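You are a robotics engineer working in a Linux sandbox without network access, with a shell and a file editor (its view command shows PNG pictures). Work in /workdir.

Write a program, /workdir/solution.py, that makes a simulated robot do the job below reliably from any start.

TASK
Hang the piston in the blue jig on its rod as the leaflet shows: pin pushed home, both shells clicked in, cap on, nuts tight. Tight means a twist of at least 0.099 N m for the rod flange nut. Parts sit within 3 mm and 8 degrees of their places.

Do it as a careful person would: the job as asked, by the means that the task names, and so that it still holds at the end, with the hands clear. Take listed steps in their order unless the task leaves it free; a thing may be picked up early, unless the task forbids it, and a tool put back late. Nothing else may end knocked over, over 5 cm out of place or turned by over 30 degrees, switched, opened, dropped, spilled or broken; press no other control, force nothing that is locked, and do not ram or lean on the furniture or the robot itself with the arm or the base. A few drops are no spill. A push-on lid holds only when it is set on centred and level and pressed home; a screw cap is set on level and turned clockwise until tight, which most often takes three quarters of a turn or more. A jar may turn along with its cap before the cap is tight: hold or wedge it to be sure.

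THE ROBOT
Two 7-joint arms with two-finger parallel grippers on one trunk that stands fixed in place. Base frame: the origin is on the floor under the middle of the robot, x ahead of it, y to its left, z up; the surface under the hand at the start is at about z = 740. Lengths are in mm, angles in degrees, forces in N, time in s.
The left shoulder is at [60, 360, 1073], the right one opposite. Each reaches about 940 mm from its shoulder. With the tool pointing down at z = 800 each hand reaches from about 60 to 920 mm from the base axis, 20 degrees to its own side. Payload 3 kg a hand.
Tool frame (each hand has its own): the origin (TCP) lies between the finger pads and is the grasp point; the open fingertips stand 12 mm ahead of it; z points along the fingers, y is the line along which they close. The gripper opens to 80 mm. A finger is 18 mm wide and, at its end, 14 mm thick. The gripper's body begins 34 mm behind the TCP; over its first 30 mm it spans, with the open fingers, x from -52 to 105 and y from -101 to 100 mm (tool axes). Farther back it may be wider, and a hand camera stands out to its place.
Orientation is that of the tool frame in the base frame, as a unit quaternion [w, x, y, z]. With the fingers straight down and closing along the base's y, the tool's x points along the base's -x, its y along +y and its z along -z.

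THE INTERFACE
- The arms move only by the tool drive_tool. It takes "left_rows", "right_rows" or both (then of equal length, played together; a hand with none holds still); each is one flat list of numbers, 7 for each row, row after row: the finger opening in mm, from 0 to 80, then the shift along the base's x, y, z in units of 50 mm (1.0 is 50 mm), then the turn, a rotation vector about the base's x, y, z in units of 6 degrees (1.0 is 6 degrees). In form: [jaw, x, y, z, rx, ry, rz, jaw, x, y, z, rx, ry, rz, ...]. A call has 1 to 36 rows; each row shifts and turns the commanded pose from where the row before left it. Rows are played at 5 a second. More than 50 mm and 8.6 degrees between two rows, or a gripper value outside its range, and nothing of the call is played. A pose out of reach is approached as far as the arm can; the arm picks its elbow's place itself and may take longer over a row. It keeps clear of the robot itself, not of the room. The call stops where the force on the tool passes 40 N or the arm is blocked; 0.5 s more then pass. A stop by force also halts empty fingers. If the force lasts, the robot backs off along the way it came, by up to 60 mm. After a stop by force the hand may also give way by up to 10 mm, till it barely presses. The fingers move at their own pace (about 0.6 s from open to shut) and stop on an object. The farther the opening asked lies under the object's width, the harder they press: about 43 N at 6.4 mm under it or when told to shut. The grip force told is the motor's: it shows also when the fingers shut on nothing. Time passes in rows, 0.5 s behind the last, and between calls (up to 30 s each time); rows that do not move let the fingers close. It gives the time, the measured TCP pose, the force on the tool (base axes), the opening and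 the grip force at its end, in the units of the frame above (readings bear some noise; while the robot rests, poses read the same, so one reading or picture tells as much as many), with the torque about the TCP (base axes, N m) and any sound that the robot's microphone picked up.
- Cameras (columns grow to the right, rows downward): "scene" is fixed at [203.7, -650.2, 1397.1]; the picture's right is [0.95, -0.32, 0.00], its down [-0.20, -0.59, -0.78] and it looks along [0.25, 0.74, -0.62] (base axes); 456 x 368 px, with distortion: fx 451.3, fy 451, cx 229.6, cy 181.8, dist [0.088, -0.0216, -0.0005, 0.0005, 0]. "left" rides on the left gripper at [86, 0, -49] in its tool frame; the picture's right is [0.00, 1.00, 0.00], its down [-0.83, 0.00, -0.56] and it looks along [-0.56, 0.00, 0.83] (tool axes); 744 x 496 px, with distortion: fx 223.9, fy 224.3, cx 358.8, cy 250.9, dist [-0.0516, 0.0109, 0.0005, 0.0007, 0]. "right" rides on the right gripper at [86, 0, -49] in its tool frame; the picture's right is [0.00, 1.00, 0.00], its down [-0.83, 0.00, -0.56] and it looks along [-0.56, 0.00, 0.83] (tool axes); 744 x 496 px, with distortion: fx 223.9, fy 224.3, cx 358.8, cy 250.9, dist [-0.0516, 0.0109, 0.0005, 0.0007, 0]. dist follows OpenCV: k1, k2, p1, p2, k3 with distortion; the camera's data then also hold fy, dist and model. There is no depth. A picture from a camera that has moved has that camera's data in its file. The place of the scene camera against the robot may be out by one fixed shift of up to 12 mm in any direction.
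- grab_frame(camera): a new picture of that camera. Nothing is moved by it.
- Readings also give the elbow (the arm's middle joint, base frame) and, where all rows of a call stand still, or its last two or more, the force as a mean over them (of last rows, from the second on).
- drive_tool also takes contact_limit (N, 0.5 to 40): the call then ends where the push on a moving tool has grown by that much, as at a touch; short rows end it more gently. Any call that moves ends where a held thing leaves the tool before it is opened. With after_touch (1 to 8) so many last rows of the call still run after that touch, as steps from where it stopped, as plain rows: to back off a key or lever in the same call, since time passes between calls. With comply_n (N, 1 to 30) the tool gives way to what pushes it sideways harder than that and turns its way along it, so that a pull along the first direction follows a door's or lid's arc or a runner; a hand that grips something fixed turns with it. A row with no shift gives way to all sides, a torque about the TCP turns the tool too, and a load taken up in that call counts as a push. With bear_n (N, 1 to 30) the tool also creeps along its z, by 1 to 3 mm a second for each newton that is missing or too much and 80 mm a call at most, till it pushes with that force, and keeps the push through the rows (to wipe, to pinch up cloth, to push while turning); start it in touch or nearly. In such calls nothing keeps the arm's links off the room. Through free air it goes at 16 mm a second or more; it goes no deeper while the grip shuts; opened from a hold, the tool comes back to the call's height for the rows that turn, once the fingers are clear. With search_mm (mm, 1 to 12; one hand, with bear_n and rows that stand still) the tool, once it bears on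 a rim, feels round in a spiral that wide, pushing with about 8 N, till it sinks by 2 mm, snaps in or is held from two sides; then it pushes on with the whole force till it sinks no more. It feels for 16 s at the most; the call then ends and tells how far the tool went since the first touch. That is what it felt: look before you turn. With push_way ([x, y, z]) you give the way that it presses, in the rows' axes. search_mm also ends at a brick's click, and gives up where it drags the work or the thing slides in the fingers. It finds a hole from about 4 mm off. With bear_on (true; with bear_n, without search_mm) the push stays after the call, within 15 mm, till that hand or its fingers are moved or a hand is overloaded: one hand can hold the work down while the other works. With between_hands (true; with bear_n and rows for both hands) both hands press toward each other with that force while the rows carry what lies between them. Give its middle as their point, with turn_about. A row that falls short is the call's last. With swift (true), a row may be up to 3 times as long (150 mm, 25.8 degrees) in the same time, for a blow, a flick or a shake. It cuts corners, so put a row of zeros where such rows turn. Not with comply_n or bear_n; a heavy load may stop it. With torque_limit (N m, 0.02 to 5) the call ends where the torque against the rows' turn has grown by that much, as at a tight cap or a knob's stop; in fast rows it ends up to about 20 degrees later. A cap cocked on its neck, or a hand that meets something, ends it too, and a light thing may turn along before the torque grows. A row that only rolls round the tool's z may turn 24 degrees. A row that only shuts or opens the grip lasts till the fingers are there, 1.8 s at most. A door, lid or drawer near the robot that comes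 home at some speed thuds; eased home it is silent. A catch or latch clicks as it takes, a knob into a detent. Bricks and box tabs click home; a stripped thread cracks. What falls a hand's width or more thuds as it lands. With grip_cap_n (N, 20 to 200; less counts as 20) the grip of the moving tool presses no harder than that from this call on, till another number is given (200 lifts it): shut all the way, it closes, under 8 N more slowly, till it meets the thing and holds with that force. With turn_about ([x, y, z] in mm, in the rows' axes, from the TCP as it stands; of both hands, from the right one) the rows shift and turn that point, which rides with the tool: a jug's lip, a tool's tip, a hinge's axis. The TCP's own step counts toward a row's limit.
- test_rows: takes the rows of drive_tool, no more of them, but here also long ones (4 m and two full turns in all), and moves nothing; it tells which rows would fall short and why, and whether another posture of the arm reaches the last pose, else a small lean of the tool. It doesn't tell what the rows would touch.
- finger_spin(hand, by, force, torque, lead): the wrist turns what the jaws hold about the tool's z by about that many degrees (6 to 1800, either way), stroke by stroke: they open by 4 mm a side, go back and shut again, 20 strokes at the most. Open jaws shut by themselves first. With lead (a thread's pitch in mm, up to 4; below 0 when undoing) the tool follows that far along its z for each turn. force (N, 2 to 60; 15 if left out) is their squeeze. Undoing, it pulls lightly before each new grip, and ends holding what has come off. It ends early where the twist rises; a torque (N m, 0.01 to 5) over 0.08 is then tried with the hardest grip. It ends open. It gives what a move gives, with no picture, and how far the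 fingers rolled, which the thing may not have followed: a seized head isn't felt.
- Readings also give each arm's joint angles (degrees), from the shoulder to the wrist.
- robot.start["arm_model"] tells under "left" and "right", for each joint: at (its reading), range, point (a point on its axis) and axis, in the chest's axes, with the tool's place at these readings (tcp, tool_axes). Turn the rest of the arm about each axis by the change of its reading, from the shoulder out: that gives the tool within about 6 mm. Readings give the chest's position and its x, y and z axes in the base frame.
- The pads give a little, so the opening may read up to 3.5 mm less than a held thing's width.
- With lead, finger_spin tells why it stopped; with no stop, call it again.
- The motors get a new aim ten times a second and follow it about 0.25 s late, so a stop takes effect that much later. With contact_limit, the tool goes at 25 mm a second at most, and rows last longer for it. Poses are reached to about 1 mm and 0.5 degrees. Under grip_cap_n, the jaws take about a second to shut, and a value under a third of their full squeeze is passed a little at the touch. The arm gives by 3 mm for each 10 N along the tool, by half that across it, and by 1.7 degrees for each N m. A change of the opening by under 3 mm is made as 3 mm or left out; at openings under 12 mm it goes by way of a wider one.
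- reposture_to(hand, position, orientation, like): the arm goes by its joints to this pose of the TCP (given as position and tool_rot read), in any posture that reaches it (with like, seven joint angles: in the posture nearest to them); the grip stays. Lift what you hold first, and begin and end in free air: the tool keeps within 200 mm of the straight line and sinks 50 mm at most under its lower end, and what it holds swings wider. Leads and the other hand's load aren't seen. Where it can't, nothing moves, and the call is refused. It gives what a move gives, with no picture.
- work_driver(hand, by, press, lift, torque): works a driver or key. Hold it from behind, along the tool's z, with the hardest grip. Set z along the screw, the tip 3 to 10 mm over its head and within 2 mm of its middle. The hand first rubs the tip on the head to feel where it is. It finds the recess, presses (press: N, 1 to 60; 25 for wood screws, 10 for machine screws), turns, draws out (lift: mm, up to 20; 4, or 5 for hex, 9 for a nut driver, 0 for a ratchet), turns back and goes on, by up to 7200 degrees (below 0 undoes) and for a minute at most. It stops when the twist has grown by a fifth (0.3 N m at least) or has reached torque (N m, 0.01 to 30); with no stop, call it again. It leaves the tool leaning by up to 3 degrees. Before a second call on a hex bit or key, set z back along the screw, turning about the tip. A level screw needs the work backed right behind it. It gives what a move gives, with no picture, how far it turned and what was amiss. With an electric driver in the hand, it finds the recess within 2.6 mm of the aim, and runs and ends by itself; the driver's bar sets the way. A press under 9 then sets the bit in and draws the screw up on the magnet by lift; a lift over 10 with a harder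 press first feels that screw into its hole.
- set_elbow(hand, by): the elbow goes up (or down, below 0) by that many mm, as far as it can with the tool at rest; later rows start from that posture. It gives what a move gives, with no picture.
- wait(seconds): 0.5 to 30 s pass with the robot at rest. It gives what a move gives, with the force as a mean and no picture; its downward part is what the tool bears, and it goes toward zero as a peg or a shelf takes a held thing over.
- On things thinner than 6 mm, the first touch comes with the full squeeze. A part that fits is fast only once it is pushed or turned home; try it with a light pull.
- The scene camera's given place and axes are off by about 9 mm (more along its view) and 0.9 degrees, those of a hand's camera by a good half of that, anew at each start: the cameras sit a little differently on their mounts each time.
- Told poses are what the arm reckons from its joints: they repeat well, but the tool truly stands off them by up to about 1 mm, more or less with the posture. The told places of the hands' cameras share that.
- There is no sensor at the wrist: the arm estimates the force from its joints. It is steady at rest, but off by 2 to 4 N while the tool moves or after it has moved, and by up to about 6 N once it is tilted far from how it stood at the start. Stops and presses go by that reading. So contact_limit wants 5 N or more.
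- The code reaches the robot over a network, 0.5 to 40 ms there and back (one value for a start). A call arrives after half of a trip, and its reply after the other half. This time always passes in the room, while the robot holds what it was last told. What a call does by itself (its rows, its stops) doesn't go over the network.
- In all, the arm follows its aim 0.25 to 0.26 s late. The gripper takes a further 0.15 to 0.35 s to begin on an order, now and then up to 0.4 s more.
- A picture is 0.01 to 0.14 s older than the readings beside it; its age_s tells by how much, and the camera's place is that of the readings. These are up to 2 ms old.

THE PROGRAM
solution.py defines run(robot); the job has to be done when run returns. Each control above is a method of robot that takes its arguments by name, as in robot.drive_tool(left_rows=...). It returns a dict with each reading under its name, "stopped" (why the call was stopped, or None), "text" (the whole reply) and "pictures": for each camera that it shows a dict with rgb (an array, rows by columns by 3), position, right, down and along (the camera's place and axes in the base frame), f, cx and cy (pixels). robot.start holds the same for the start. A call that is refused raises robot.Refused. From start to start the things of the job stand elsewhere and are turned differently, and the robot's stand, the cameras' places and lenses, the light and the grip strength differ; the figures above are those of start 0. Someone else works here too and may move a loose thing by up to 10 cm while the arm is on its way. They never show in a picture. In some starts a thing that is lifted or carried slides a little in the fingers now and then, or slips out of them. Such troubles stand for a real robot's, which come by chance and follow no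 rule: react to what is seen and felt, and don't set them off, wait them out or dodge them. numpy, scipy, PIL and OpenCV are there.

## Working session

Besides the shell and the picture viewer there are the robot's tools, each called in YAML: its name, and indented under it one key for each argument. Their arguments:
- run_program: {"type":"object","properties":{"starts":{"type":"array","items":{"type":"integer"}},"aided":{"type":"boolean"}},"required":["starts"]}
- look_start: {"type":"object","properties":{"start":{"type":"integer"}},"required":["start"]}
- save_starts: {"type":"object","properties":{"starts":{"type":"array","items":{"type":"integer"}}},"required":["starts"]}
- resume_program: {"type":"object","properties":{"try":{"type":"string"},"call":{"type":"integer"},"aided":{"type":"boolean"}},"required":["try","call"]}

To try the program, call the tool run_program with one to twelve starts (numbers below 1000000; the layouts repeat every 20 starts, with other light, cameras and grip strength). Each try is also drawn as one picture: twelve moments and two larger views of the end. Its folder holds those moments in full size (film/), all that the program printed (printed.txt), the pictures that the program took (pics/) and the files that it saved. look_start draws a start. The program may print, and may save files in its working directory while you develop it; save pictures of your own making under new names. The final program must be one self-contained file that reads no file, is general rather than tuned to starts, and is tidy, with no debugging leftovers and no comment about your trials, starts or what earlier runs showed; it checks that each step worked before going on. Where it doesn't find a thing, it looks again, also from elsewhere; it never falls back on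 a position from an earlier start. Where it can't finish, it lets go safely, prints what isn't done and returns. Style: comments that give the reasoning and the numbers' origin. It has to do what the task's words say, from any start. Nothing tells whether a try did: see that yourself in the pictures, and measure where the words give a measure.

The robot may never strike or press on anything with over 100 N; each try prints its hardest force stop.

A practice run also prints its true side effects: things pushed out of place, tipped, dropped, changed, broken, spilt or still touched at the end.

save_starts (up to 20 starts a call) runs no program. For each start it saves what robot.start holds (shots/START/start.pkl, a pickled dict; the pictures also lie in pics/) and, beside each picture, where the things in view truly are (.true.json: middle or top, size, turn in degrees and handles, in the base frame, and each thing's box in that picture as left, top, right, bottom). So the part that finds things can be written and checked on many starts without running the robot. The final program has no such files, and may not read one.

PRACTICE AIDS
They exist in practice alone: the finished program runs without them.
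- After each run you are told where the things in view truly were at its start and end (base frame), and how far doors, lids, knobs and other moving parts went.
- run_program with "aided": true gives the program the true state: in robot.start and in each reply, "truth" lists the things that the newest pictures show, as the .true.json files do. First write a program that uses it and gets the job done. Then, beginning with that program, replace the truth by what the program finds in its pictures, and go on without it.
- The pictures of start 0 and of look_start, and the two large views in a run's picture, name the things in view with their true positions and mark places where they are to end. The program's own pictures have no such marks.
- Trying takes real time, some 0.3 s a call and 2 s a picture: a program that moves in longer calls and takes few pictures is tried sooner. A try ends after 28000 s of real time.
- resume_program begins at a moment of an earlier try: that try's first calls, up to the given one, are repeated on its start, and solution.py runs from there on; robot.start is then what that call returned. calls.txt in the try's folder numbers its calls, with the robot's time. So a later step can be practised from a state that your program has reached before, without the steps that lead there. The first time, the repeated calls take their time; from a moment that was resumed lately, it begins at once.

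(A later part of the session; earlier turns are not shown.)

```bash
cd /workdir; ls dev; wc -l src/*.py; grep -n "varied" src/*.py
```

```text
ba.py
c0.npy
cal.py
cal0.pkl
cal1.pkl
common.py
crop.py
dir0.pkl
dir1.pkl
e1.py
e10.py
e11.py
e12.py
e13.py
e14.py
e15.py
e16.py
e17.py
e2.py
e20.py
e21.py
e22.py
e23.py
e24.py
e25.py
e26.py
e3.py
e4.py
e5.py
e6.py
e7.py
e8.py
e9.py
ed.py
held.pkl
jig.pkl
l.py
l.sh
lay.py
layouts.json
lean.pkl
lg.sh
lib0.py
lib1.py
m2.sh
m_brd.py
m_jig.py
m_rod.py
meas.py
mk.sh
mock.py
mos.png
mos.py
o1.py
res.py
show.py
snap.py
src_bak1
src_bak2
src_bak3
src_bak4
src_bak5
src_bak6
src_old
t_ag.py
t_bias.py
t_cal.py
t_cal2.py
t_dir.py
t_edge.py
t_f.py
t_fall.py
t_find.py
t_fix.py
t_held.py
t_held2.py
t_held3.py
t_hex.py
t_hs.py
t_ik.py
t_kind.py
t_l2.py
t_leaf.py
t_lean.py
t_loc.py
t_look.py
t_mem.py
t_mos.py
t_nut.py
t_one.py
t_pad.py
t_pad2.py
t_pad3.py
t_pad4.py
t_parts.py
t_pick.py
t_pin.py
t_rank.py
t_reg.py
t_rep.py
t_rk.py
t_roll.py
t_set.py
t_shell.py
t_side.py
t_sight.py
t_slip.py
t_stock.py
t_stuck.py
t_tries.py
t_w.py
t_w2.py
t_w3.py
tr.py
two.sh
v.png
v1.png
v2.png
v3.png
wr.py
wrap.py
x1.py
   265 src/a_geom.py
   115 src/b_models.py
   164 src/c_kin.py
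   400 src/d_vision.py
   159 src/e_kinds.py
   241 src/f_scene.py
   122 src/g_arm.py
   583 src/h_hands.py
   421 src/i_job.py
  2470 total
src/d_vision.py:358:def varied(strengths, points, count):
src/f_scene.py:189:            return [guesses[k] for k in varied(np.array(strengths), middles, count)]
```

```bash
cd /workdir; cat src/d_vision.py
```

```text
# ---------------------------------------------------------------------------------------------
# Pictures, and fitting the solids' edges to them
# ---------------------------------------------------------------------------------------------


class Body:
    """A pose to be fitted, with the solid that shows it.

    The prior says how far it is expected from where it starts: three shifts and three turns in
    the axes `frame`, about the point `pivot` of the solid. With no prior it stays as it is.
    A held body's pose is in the tool's frame.
    """

    def __init__(self, solid, T, prior=None, frame=np.eye(3), pivot=(0, 0, 0), held=False):
        self.solid, self.T, self.home, self.held = solid, T.copy(), T.copy(), held
        self.prior = None if prior is None else np.array(prior, float)
        self.frame, self.pivot = frame[:3, :3], np.array(pivot, float)
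        self.score = 0.0

    def placed(self, view):
        return view.tool @ self.T if self.held else self.T

    def again(self, nudge=np.zeros(6)):
        """A copy to be fitted anew from where this one has got to, or from a step beside."""
        body = Body(self.solid, self.T, self.prior, self.frame, self.pivot, self.held)
        body.step(np.asarray(nudge, float))
        body.home = body.T
        return body

    def offset(self):
        moved = apply(self.T, self.pivot) - apply(self.home, self.pivot)
        return np.r_[moved @ self.frame, turn_of(self.T @ inv(self.home)) @ self.frame]

    def step(self, d):
        centre = apply(self.T, self.pivot)
        change = pose(centre + self.frame @ d[:3], turn(self.frame @ d[3:])) @ pose(-centre)
        self.T = change @ self.T


def doubled(v):
    """Flat vectors at twice their angle, and with their length squared."""
    x, y = v[..., 0], v[..., 1]
    return np.stack([x * x - y * y, 2 * x * y], -1)


def told_camera(picture):
    axes = np.array([picture[k] for k in ("right", "down", "along")], float).T
    return pose(picture["position"], squared(axes))


class View:
    """One picture of a hand camera. The mount (a Body) holds that camera's error."""

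    def __init__(self, picture, tool, opening, mount):
        self.told, self.tool, self.opening, self.mount = told_camera(picture), tool, opening, mount
        self.focal = np.array([picture["f"], picture.get("fy", picture["f"])])
        self.middle = np.array([picture["cx"], picture["cy"]])
        self.dist = np.array(picture.get("dist", np.zeros(5)), float)
        rgb = picture["rgb"].astype(np.float32)
        # A common brightness, so that one scale of edge strength serves every exposure.
        self.rgb = cv2.GaussianBlur(rgb * (125 / max(np.percentile(rgb, 75), 30)), (0, 0), 0.6)
        self.size = np.array(rgb.shape[1::-1])
        self.hand = Body(hand_solid(opening), np.eye(4), held=True)
        # Each pixel's edge as a vector at twice its angle: the two sides of a thin wall add up,
        # and speckles cancel. Its length goes from 0 for grain (slope 1) to 1 (slope over 10).
        slopes = [cv2.Sobel(self.rgb, cv2.CV_32F, *d, scale=1 / 8) for d in ((1, 0), (0, 1))]
        edges = doubled(np.stack(slopes, -1)).sum(2)
        self.edges = edges / (norm(edges) + 25)[..., None]

    @property
    def camera(self):
        return self.told @ self.mount.T

    def adrift(self, body, spread):
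        """This view with a mount of its own, which may shift by `spread` across the body's ray.

        Along the ray it may shift by 2% more: blur makes things look larger or smaller by that.
        """
        ray = apply(inv(self.told) @ body.placed(self), body.solid.middle)
        across = unit(np.cross((0, 1, 0), ray))
        view = copy(self)
        view.mount = Body(None, self.mount.T, (spread, spread, spread + 0.02 * norm(ray), *[0.01] * 3),
                          np.c_[across, np.cross(unit(ray), across), unit(ray)])
        return view

    def pixels(self, X):
        """Where points in the camera's frame appear."""
        z = np.maximum(X[..., 2], 1e-3)
        x, y = np.clip(X[..., 0] / z, -3, 3), np.clip(X[..., 1] / z, -3, 3)
        k1, k2, p1, p2, k3 = self.dist
        r = x * x + y * y
        g = 1 + r * (k1 + r * (k2 + r * k3))
        bent = np.stack([x * g + 2 * p1 * x * y + p2 * (r + 2 * x * x),
                         y * g + p1 * (r + 2 * y * y) + 2 * p2 * x * y], -1)
        return bent * self.focal + self.middle

    def project(self, P):
        return self.pixels(apply(inv(self.camera), P))

    def inside(self, uv, margin=5):
        return ((uv > margin) & (uv < self.size - 1 - margin)).all(-1)

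    def sample(self, uv, image=None):
        u, v = (np.atleast_2d(uv[..., k]).astype(np.float32) for k in (0, 1))
        return cv2.remap(self.rgb if image is None else image, u, v, cv2.INTER_LINEAR)

    def shows(self, P, screens):
        """Which of the points (base frame) are in the picture and behind none of the screens."""
        keep = self.inside(self.project(P))
        for screen in screens:
            i, back = np.flatnonzero(keep), inv(screen.placed(self))
            keep[i] = ~screen.solid.hides(apply(back, P[i]), apply(back, self.camera[:3, 3]))
        return keep

    def uncovered(self, screens):
        """A mask that is 0 where the picture shows the hand or one of the screens, else 1."""
        mask = np.ones(self.rgb.shape[:2], np.uint8)
        share = np.arange(4)[:, None] / 4      # the lens bends long edges, so they are cut up
        for screen in (*screens, self.hand):
            to_camera = inv(self.camera) @ screen.placed(self)
            for faces in (f for p in screen.solid.prisms if not p.floor for f in p.faces()):
                X = apply(to_camera, faces)
                X = X[X[..., 2].min(1) > 5, :, None]
                for face in self.pixels(X + share * (np.roll(X, -1, 1) - X)):
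                    cv2.fillPoly(mask, [face.reshape(-1, 2).round().astype(np.int32)], 0)
        return cv2.erode(mask, np.ones((5, 5), np.uint8), borderValue=0).astype(np.float32)

    def edge_near(self, uv, normal, reach):
        """Offset along the normal and strength of the likeliest edge within reach pixels."""
        at = np.arange(-reach - 1, reach + 1.01, 0.5)
        line = uv[:, None] + at[:, None] * normal[:, None]
        aside = (normal[:, ::-1] * (1, -1))[:, None]
        profile = sum(self.sample(line + k * aside) for k in (-1, 0, 1)) / 3
        slope = norm(profile[:, 2:] - profile[:, :-2])
        left, mid, right = slope[:, :-2], slope[:, 1:-1], slope[:, 2:]
        merit = ((mid > left) & (mid >= right)) * np.sqrt(mid) * np.exp(-(at[2:-2] / reach) ** 2)
        best = np.arange(len(uv)), merit.argmax(1)
        a, b, c = left[best], mid[best], right[best]
        offset = at[2:-2][best[1]] + 0.25 * (a - c) / np.minimum(a - 2 * b + c, -1e-6)
        return np.clip(offset, -reach, reach), b * (merit[best] > 0)


def edge_points(body, view, others, spacing=1.8):
    """Points of the body's edges that the view should show: own place, pixel and normal there."""
    T, solid = body.placed(view), body.solid
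    eye = apply(inv(T), view.camera[:3, 3])
    P, along = solid.outline(eye, spacing * norm(eye - solid.middle) / view.focal[0])
    screens = [b for b in others if b is not body] + [view.hand] * bool(solid.prisms)
    keep = view.shows(apply(T, P), screens)
    P, along = P[keep], along[keep]
    uv = view.project(apply(T, P))
    return P, uv, unit(view.project(apply(T, P + 0.1 * along)) - uv)[:, ::-1] * (1, -1)


def match_edges(body, view, others, reach):
    """Edge points of the body, the picture's edges nearest to them, normals and weights."""
    P, uv, normal = edge_points(body, view, others)
    if len(P) < 3:
        return None
    offset, strength = view.edge_near(uv, normal, reach)
    found = uv + normal * offset[:, None]
    parallel = np.clip((unit(view.sample(found, view.edges)[0]) * doubled(normal)).sum(1), 0, 1)
    # Grain gives slopes of about 2 a pixel; from 14 on an edge counts in full.
    return P, found, normal, np.clip((strength - 2.5) / 11.5, 0, 1) * np.sqrt(parallel)


def agreement(body, views, screens, masks=None):
    """How well the pictures show the body's edges: 0.4 to 0.7 if it is there, else under 0.4.

    Edges that cross the body's own count against it. Where a mask is 0 nothing counts for it.
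    """
    total, count = 0.0, 20      # a handful of points may lie on edges by chance
    for k, view in enumerate(views):
        _, uv, normal = edge_points(body, view, screens)
        if len(uv):
            along = (view.sample(uv, view.edges)[0] * doubled(normal)).sum(1)
            total += along @ view.sample(uv, masks[k])[0] if masks else along.sum()
            count += len(uv)
    return float(total / count)


def weakest_side(body, views, screens):
    """The agreement of the edges that run in the worst direction: 0.15 to 0.6 if it is there.

    A long straight line, such as the bench's edge, can bear out one side of any outline.
    """
    total, count = 0.0, 1
    for view in views:
        _, uv, normal = edge_points(body, view, screens)
        if len(uv):
            along = (view.sample(uv, view.edges)[0] * doubled(normal)).sum(1)
            weights = ((1 + doubled(normal) @ circle(1, n=24).T) / 2) ** 2
            total += len(uv) * (along @ weights / (weights.sum(0) + 3)).min()
            count += len(uv)
    return total / count


def fit(bodies, views, reaches=(5, 3, 2, 1.5), screens=(), mounts=(), masks=None):
    """Move the bodies (and camera mounts) till their edges lie on the pictures' edges.

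    Leaves each body's agreement with the pictures in its score. Returns the first body.
    """
    free = [b for b in (*bodies, *mounts) if b.prior is not None]
    slot = {id(b): slice(6 * k, 6 * k + 6) for k, b in enumerate(free)}
    for reach in reaches:
        matches = [(b, v, m) for b in bodies for v in views
                   for m in [match_edges(b, v, (*bodies, *screens), reach)] if m]
        for _ in range(3):
            H, g = np.zeros((6 * len(free),) * 2), np.zeros(6 * len(free))
            for b, v, (P, uv, normal, weight) in matches:
                T, camera = b.placed(v), v.camera
                W = apply(T, P)
                X = apply(inv(camera), W)
                now = v.pixels(X)
                miss = ((now - uv) * normal).sum(1)
                slope = np.stack([((v.pixels(X + d) - now) * normal).sum(1)
                                  for d in np.eye(3) * 0.05], 1) / 0.05
                J = np.zeros((len(P), len(g)))
                if id(b) in slot:
                    world = slope @ camera[:3, :3].T
                    axes = v.tool[:3, :3] @ b.frame if b.held else b.frame
                    lever = np.radians(np.cross(W - apply(T, b.pivot), world))
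                    J[:, slot[id(b)]] = np.c_[world @ axes, lever @ axes]
                if id(v.mount) in slot:
                    axes = v.mount.T[:3, :3].T @ v.mount.frame
                    lever = np.radians(np.cross(X, slope))
                    J[:, slot[id(v.mount)]] = -np.c_[slope @ axes, lever @ axes]
                # Neighbouring points err together, so each counts as if good to 3 pixels only.
                w = weight / 9 / (1 + (miss / (0.3 * reach)) ** 2)
                H += (J.T * w) @ J
                g += J.T @ (w * miss)
            for b in free:
                s = slot[id(b)]
                H[s, s] += np.diag(b.prior ** -2)
                g[s] += b.offset() / b.prior ** 2
            change = np.linalg.solve(H, -g)
            for b in free:
                b.step(change[slot[id(b)]])
    for b in bodies:
        b.score = agreement(b, views, (*bodies, *screens), masks)
    return bodies[0]


def settle(body, views, screens, masks=None, reaches=(4, 2.5, 1.5)):
    """Fit one body. Of a few near pictures the last counts most: the hand goes on from there."""
    if len(views) > 3:
        return fit([body], views, reaches, screens, masks=masks)
    views = [view.adrift(body, 0.4 if view is views[-1] else 0.9) for view in views]
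    return fit([body], views, reaches, screens, [view.mount for view in views], masks)


def refit(body, views, screens, nudges=(), masks=None, rounds=1):
    """Fit the body anew. Starts that are nudged off it, either way, win only if clearly better."""
    best = settle(body.again(), views, screens, masks)
    for _ in range(rounds):
        others = [settle(body.again(sign * np.array(nudge)), views, screens, masks, (6, 4, 2.5, 1.5))
                  for nudge in nudges for sign in (1, -1)]
        body = max([best, *others], key=lambda b: b.score + 0.03 * (b is best))
        if body is best:
            break
        best = body
    return best


def hemisphere(count):
    """Evenly spread directions with z >= 0 (a golden spiral)."""
    z, a = (np.arange(count) + 0.5) / count, np.arange(count) * 2.39996
    return np.c_[np.sqrt(1 - z * z) * np.cos(a), np.sqrt(1 - z * z) * np.sin(a), z]


class Search:
    """Looks for one solid in a patch of the room (centre, half sizes in x and y).

    The pictures' edges are carried into grids at several heights over the bench, or over the
    `ground` with what lies flat on it. An edge that truly lies at a grid's height falls on the
    same cells from all sides, so the solid is found by sliding its edge points over these grids.
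    """

    # Edge directions are rounded to these: level ones every 15 degrees, and sloping ones.
    DIRECTIONS = np.vstack([np.c_[arc(1, 0, 165, 12), np.zeros(12)], hemisphere(36)[8:]])
    UNIT = 100      # the grids are large, so they hold small whole numbers

    def __init__(self, solid, views, masks, centre, half, cell, ground=None):
        self.solid, self.views, self.cell, self.layers, self.tensors = solid, views, cell, {}, {}
        self.shape = (2 * np.array(half) / cell).astype(int) + 1
        # The solid's middle lies in the patch; its edges may stand out of it by this many cells.
        self.margin = int(solid.radius / cell) + 2
        size = self.shape + 2 * self.margin
        self.grid = np.stack([*(np.indices(size) - self.margin) * cell, np.zeros(size)], -1)
        self.grid += np.asarray(centre, float) - (*half, 0)
        if ground:
            self.grid[..., 2] = ground(self.grid.reshape(-1, 3)).reshape(size)
        self.images = []
        for view, clear in zip(views, masks):
            # Edges are widened to half a cell, or they would fall between the cells.
            blur = 0.45 * cell * view.focal[0] / norm(view.camera[:3, 3] - centre)
            edges = cv2.GaussianBlur(view.edges * clear[..., None], (0, 0), blur)
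            self.images.append(np.dstack([edges, clear]))

    def tensor(self, level):
        """Q for each cell, such that d Q d says how well an edge along d is seen there."""
        if level not in self.tensors:
            total, count = 0, 0
            for view, image in zip(self.views, self.images):
                X = apply(inv(view.camera) @ shift(0, 0, level * self.cell), self.grid)
                X = X.astype(np.float32)
                c, s, clear = np.moveaxis(view.sample(view.pixels(X), image), -1, 0)
                x, y = (X[..., k] / np.maximum(X[..., 2], 1) for k in (0, 1))
                # Near pictures count more: they show finer detail.
                weight = (X[..., 2] > 20) / (1 + (X * X).sum(-1) / 350 ** 2)
                c, s = (k * weight / np.sqrt(1 + x * x + y * y) for k in (c, s))
                xz, yz, zz = c * x + s * y, s * x - c * y, c * (y * y - x * x) - 2 * s * x * y
                R = view.camera[:3, :3].astype(np.float32)
                total += np.stack([-c, -s, xz, -s, c, yz, xz, yz, zz], -1) @ np.kron(R, R).T
                count += weight * clear
            # A place that hardly any picture shows gets little evidence.
            mean = total / (count + 0.1 * len(self.views))[..., None]
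            self.tensors[level] = np.clip(mean * self.UNIT, -127, 127).round().astype(np.int8)
        return self.tensors[level]

    def layer(self, level, k):
        if (level, k) not in self.layers:
            d = self.DIRECTIONS[k].astype(np.float32)
            seen = self.tensor(level) @ np.outer(d, d).ravel()
            self.layers[level, k] = seen.round().astype(np.int16)
        return self.layers[level, k]

    def places(self, rest, yaws, count=3, lifts=(0,), points=70):
        """The best (strength, pose) with the solid lying as in `rest`, or `lifts` cells higher."""
        rest = shift(*-apply(rest, self.solid.middle)[:2], 0) @ rest
        # The template holds what is seen from above and from four sides, 30 degrees off.
        eyes = apply(inv(rest), np.vstack([[0, 0, 400], np.c_[circle(200, n=4), [350] * 4]]))
        step = sum(len(self.solid.outline(eye, 1.0)[0]) for eye in eyes) / points
        P, along = map(np.vstack, zip(*[self.solid.outline(eye, step, (k + 0.5) / 5)
                                        for k, eye in enumerate(eyes)]))
        best, which = np.zeros((2, *self.shape), np.int16)
        poses, (w, h) = [], self.shape
        for yaw in yaws:
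            T = rz(yaw) @ rest
            cells = np.round(apply(T, P) / self.cell).astype(int) + (self.margin, self.margin, 0)
            kinds = np.abs(along @ T[:3, :3].T @ self.DIRECTIONS.T).argmax(1)
            for lift in lifts:
                score = np.zeros(self.shape, np.int16)
                for (i, j, level), k in zip(cells.tolist(), kinds.tolist()):
                    score += self.layer(level + lift, k)[i:i + w, j:j + h]
                np.putmask(which, score > best, len(poses))
                np.maximum(best, score, out=best)
                poses.append(shift(0, 0, lift * self.cell) @ T)
        peaks = np.argwhere(best == ndimage.maximum_filter(best, 7))
        peaks = peaks[np.argsort(-best[tuple(peaks.T)])[:count]]
        patch = self.grid[self.margin:, self.margin:]
        return [(best[i, j] / self.UNIT / len(P), pose(patch[i, j]) @ poses[which[i, j]])
                for i, j in peaks]


def varied(strengths, points, count):
    """Which finds to follow up: the strongest, but so that no one place takes up all of them."""
    for _ in range(min(count, len(points))):
        k = strengths.argmax()
        strengths = strengths - 0.025 * (norm(points - points[k]) < 15)
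        strengths[k] = -np.inf
        yield k


def mount_from_pads(view):
    """The camera's shift on its mount (up to 20 mm) under which the finger pads lie on edges."""
    to_camera = inv(view.told) @ view.tool
    P, along = pad_solid(view.opening).outline(inv(to_camera)[:3, 3], 2.0)
    X = apply(to_camera, P)
    wanted = -doubled(unit(view.pixels(apply(to_camera, P + 0.1 * along)) - view.pixels(X)))
    edges = cv2.GaussianBlur(view.edges, (0, 0), 0.8)
    across = np.arange(-16, 17)
    shifts = np.stack(np.meshgrid(across, across, np.arange(-20, 21, 1.5)), -1).reshape(-1, 3)
    merit = (view.sample(view.pixels(X - shifts[:, None]), edges) * wanted).sum((1, 2))
    return pose(shifts[merit.argmax()])


def warmth(shell, views, screens):
    """How much redder than blue a shell's faces look: copper 0.25 to 0.4, silver under 0.1."""
    wall = np.vstack([arc(r, -160, -20, 9) for r in (SADDLE, LINING)])
    P = apply(shell.T, np.c_[np.zeros(len(wall)), wall])
    seen = [v.sample(v.project(P))[0][v.shows(P, [shell, v.hand, *screens])] for v in views]
    rgb = np.vstack(seen)
    return float(np.median((rgb[:, 0] - rgb[:, 2]) / (rgb.sum(1) + 20))) if len(rgb) else 0.0


def six_sidedness(nut, view, screens):
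    """How far the edges round a standing nut's top keep to six directions.

    Seen from above, its hexagon gives 0.35 to 0.75 and its round flange under 0.1.
    """
    flat = np.moveaxis(np.mgrid[-9:9.1:0.25, -9:9.1:0.25], 0, -1)
    P = np.dstack([flat, np.full(flat.shape[:2], NUT_HEIGHT / 2)]) + apply(nut.T, NUT.middle)
    dx, dy = np.gradient(view.sample(view.project(P)).sum(-1))
    ring = (norm(flat) > 5.8) & (norm(flat) < 7.7)
    slopes = (dx + 1j * dy)[ring][view.shows(P[ring], [view.hand, *screens])]
    weight = np.abs(slopes) ** 2
    return np.abs(weight @ np.exp(6j * np.angle(slopes))) / weight.sum() if weight.any() else None
```

```bash
cd /workdir; cat src/f_scene.py
```

```text
# ---------------------------------------------------------------------------------------------
# What is known of the bench
# ---------------------------------------------------------------------------------------------

TOLD_BENCH = 740.0      # the height that the robot's description gives
OVER_ALL = 270.0        # nothing on the bench is taller than the leaflet
BENCH_CORNER = -245, 305        # its front left corner, from the jig
PLACE_WIDTH = 760.0     # from its left edge to the things of the next work place
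DOUBTFUL, SURE = 0.33, 0.45     # scores: true fits seldom lie under the one, false over the other
PLAIN = 0.62            # and fits that are askew stay under this
STANDING = (4, 4, 0.01, 0.01, 0.01, 10)     # how far a fit may move a fixture


class Setback(Exception):
    """Something went wrong in a way from which the step can be tried again."""


class Part:
    def __init__(self, name, kind, copper=None):
        self.name, self.kind, self.solid, self.copper = name, kind, kind.solid, copper
        self.body = None    # where it lies, or how it is held; None while it is lost
        self.last = None    # the point where it was lost
        self.hunches = []       # what looked most like it at the last search, the best first
        self.hemmed_in = []     # points where it could not be gripped
        self.seat = self.route = None   # where it is to go and how, once it is its turn

    @property
    def middle(self):
        return apply(self.body.T, self.solid.middle)

    @property
    def lost_over_seat(self):
        """Then it may have fallen into its place, or part of the way."""
        return (self.body is None and self.last is not None and self.seat is not None and any(
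            norm((self.last - apply(body.T, self.solid.middle))[:2]) < 20
            for body in self.seat.landings(self)))

    def lying(self, T, prior):
        level = rz(np.degrees(np.arctan2(T[1, 0], T[0, 0])))
        return Body(self.solid, T, prior, level, self.solid.middle)

    def looks_like(self, body, views, screens):
        """What edges do not tell: the shells' colours, and which way up a nut stands."""
        if self.kind is NUT_KIND and abs(body.T[2, 2]) > 0.9:
            eyes = [view.camera[:3, 3] - body.T[:3, 3] for view in views]
            shares = [six_sidedness(body, view, screens) for view, eye in zip(views, eyes)
                      if norm(eye) < 260 and angle(eye, (0, 0, 1)) < 25]
            shares = [share for share in shares if share is not None]
            on_head = max(shares) < 0.22 if shares else self.body and self.body.T[2, 2] < -0.9
            return bool(on_head) == (body.T[2, 2] < 0)
        return self.copper is None or self.copper == (warmth(body, views, screens) > 0.16)

    def lose(self, tool=np.eye(4)):
        self.last, self.body = apply(tool, self.middle), None


class Scene:
    """The things that stay where they are (the growing assembly too), and the loose parts."""

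    def __init__(self, parts):
        self.floor = TOLD_BENCH + OVER_ALL      # till the jig is found
        self.fixed, self.loose = {}, list(parts)
        self.decoys = deque(maxlen=3)   # what lately passed for a part from afar, but not from near

    def bodies(self, *without):
        known = [*self.fixed.values(), *(part.body for part in self.loose)]
        return [b for b in known if b and b not in without]

    def room(self, *without):
        return Room(self.floor, [b for b in self.bodies(*without) if not b.held])

    def disbelieve(self, part):
        self.decoys.append(part.body)
        part.lose()

    def beside_jig(self, dx, dy, dz=0.0):
        return self.fixed["jig"].T[:3, 3] + (dx, dy, dz)

    def to_edge(self, points):
        """How far from the bench's front and left edge."""
        return ((points - self.beside_jig(*BENCH_CORNER))[..., :2] * (1, -1)).min(-1)

    def own_share(self, centre, half):
        """The middle and half sizes of a patch, cut to this work place and off the bench's edges."""
        x, y, _ = self.beside_jig(*BENCH_CORNER) + (12, -12, 0)
        ends = np.clip(centre[:2] + np.outer((-1, 1), half), (x, y - PLACE_WIDTH), (np.inf, y))
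        return np.r_[ends.mean(0), self.floor], (ends[1] - ends[0]) / 2

    def ground(self, points):
        """The height of the bench under these points, or of the board or the jig's plate."""
        heights = np.full(len(points), self.floor)
        for body, prism in ((b, p) for b in self.fixed.values() for p in b.solid.prisms if p.floor):
            heights[prism.contains(apply(inv(body.T), points)[:, :2])] = self.floor + prism.hi
        return heights

    def risk(self, points):
        """The rough chance of losing a part that falls on this way: it bounces half its height."""
        share = np.maximum(self.to_edge(points), 0) / (points[:, 2] - self.floor)
        return np.exp(-3 * share ** 2).mean() / 2

    def find_jig(self, view):
        """Look for the jig, roughly, in one picture from high up."""
        centre = 600, view.camera[1, 3], TOLD_BENCH
        search = Search(JIG, [view], [view.uncovered([])], centre, (330, 330), 3.0)
        strength, T = search.places(np.eye(4), range(-20, 21, 4), points=150)[0]
        if strength < 0.18:     # other things on the bench reach 0.17 at most
            return False
        self.floor = TOLD_BENCH
        # Till it is seen, the leaflet is taken to stand as near behind the jig as it can.
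        self.fixed = {"jig": Body(JIG, T), "piston": Body(PISTON, T @ shift(0, 0, BORE_HEIGHT)),
                      "leaflet": Body(LEAFLET, shift(125, 0, 0) @ pose(T[:3, 3])),
                      "neighbour": Body(NEIGHBOUR, pose(T[:3, 3]))}
        return True

    def calibrate(self, views):
        """Fit the jig, the piston and the cameras' mounts together.

        The finger pads fix each camera's shift, and the jig seen from all sides its turn.
        """
        mounts = list({id(view.mount): view.mount for view in views}.values())
        pads = Body(pad_solid(views[0].opening), np.eye(4), held=True)
        jig = Body(JIG, self.fixed["jig"].T, (10, 10, 2, 0.01, 0.01, 3))
        fit([jig, pads], views, (6, 4, 3, 2), [self.fixed["piston"]], mounts)
        # The pictures give the height to about 1 mm; a told height that agrees is the better one.
        if abs(jig.T[2, 3] - TOLD_BENCH) < 3:
            jig.T[2, 3] = TOLD_BENCH
        jig = Body(JIG, jig.T, (3, 3, 0.01, 0.01, 0.01, 1))
        piston = Body(PISTON, jig.T @ shift(0, 0, BORE_HEIGHT), (0.5, 0.5, 0.3, 0.01, 0.01, 1.5))
        fit([jig, piston, pads], views, (3, 2, 1.5), mounts=mounts)
        self.floor = jig.T[2, 3]
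        self.fixed.update(jig=jig, piston=piston)
        return min(jig.score, piston.score) > DOUBTFUL

    def find_fixtures(self, views):
        """Find the leaflet, the tray and the pin's board, which the hands have to keep off."""
        for name, solid, centre, half, cell, yaws in (
                ("leaflet", LEAFLET, (180, 0), (150, 200), 4.0, range(-30, 31, 2)),
                ("tray", TRAY, (-20, -100), (260, 440), 3.0, range(0, 180, 4)),
                ("board", BOARD, (-20, -50), (260, 360), 2.5, range(0, 360, 3))):
            screens = self.bodies(self.fixed.get(name))
            masks = [view.uncovered(screens) for view in views]
            search = Search(solid, views, masks, self.beside_jig(*centre), half, cell)
            found = [(strength, fit([Body(solid, T, STANDING)], views, (5, 3, 2), screens))
                     for strength, T in search.places(np.eye(4), yaws, points=150)]
            best = max(found, key=lambda f: f[0] + f[1].score / 2)[1]
            if best.score > DOUBTFUL:
                self.fixed[name] = best

    def take_stock(self, views):
        """Look in pictures of the whole work place for the fixtures, and for each lost part."""
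        self.find_fixtures(views)
        for part in self.loose:
            if part.body is None:
                self.locate(part, views, self.beside_jig(-20, -50), (260, 360))

    def expected(self, part):
        """Where the part is likely to be, each pose with a bonus over what a search finds."""
        guesses = []
        if part.body:
            # In shadow a part may show too few edges for a fit, so a sure one is not given up soon.
            flat, sure = part.body.prior[2] < LEANING[2], part.body.score > SURE
            guesses.append((part.body.again(), (0.04 if flat else -0.06) + 0.08 * sure))
        elif part.lost_over_seat:
            guesses += [(body, 0.04) for body in part.seat.landings(part)]
        if part.kind is PIN_KIND and "board" in self.fixed:
            # The pin mirrors what is round it, so its edges mislead; its rails are more exact.
            board = self.fixed["board"].T
            guesses += [(Body(PIN, board @ shift(x, 0, 0) @ PIN_ON_BOARD, (4, *[0.01] * 5), board),
                         0.15) for x in range(-15, 16, 5)]
        return guesses

    def locate(self, part, views, centre, half):
        """Find the part within half (x, y) of the centre. Returns the find's merit, or 0."""
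        kind, screens = part.kind, [*self.bodies(part.body), *self.decoys]
        masks = [view.uncovered(screens) for view in views]
        patch = self.own_share(centre, half)

        def search(cell, rests, lifts, count, ground=None):
            grid = Search(part.solid, views, masks, *patch, cell, ground)
            yaws = np.arange(0, 180, np.degrees(2 * cell / part.solid.radius))  # two cells at the far end
            # Most parts look much the same when turned by half, so both ways get their chance.
            strengths, guesses = zip(*[
                (strength + bonus / 2, (part.lying(T, prior), bonus))
                for (rest, prior, bonus), way in product(rests, (0, 180))
                for strength, T in grid.places(rest, yaws + way, 3, lifts)])
            middles = np.array([apply(body.T, part.solid.middle) for body, _ in guesses])
            return [guesses[k] for k in varied(np.array(strengths), middles, count)]

        def touches(body):
            return room.tree.query(apply(body.T, part.solid.skin))[0].min() < 6

        def possible(body):
            skin = apply(body.T, part.solid.skin)
            return (skin[:, 2] < self.ground(skin) - 4).mean() < 0.07

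        def judge(guesses):
            for body, bonus in guesses:
                # Searched guesses could borrow the edges of other things.
                settle(body, views, screens, masks if bonus < 0.04 else None)
                if bonus < 0.1 and not (possible(body)
                                        and weakest_side(body, views, screens) > 0.15 * body.score):
                    continue
                if body.score + bonus / 2 <= DOUBTFUL:
                    faint.append(body)
                elif part.looks_like(body, views, screens):
                    # A freer fit always scores better, so leaning needs a cause and a true tilt.
                    idle = body.prior[2] == LEANING[2] and not (
                        touches(body) and kind.off_level(body.T) > 2.5)
                    found.append((body.score + bonus - 0.12 * idle, body))
            found.sort(key=lambda f: -f[0])

        found, faint, room = [], [], self.room(part.body)
        near = [(body, bonus) for body, bonus in self.expected(part)
                if (np.abs(apply(body.T, part.solid.middle) - centre)[:2] < half).all()]
        # The first way of lying is the usual one.
        level = [(rest.T, rest.prior, -0.04 * (k > 0)) for k, rest in enumerate(kind.rests)]
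        guesses = near + search(kind.cell, level, [0], 8, self.ground)
        judge(guesses)
        if not found or found[0][0] < (PLAIN if touches(found[0][1]) else SURE):
            # It may lean on something. Such fits often catch on wrong edges, and are shaken free.
            leaning = [(T, LEANING, -0.08) for T in [rest.T for rest in kind.rests] + kind.tilts]
            guesses = ([(part.lying(body.T, LEANING), -0.08) for body, _ in guesses[:3]]
                       + search(kind.cell + 1, leaning, range(6), 12))
            judge(guesses)
            best = sorted((body for body, _ in guesses if possible(body)), key=lambda b: -b.score)
            judge([(refit(body, views, screens, TUMBLES, masks, 4), -0.08) for body in best[:3]
                   if 0.25 < body.score < PLAIN and touches(body)])
        part.hunches = [body for _, body in found] + sorted(faint, key=lambda body: -body.score)
        if not found:
            return 0.0
        merit, body = found[0]
        start = apply(body.home, part.solid.skin)[:, 2].min()
        if body.prior[5] >= FLAT[5]:
            body = refit(body, views, screens, NUDGES, masks)
        # The pictures' heights are good to 1 mm; what the part lies on is known better.
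        lowest = apply(body.T, part.solid.skin)[:, 2].min()
        body.T[2, 3] += max(self.floor, start if body.prior[2] < 1 else lowest) - lowest
        part.body = body
        return merit
```

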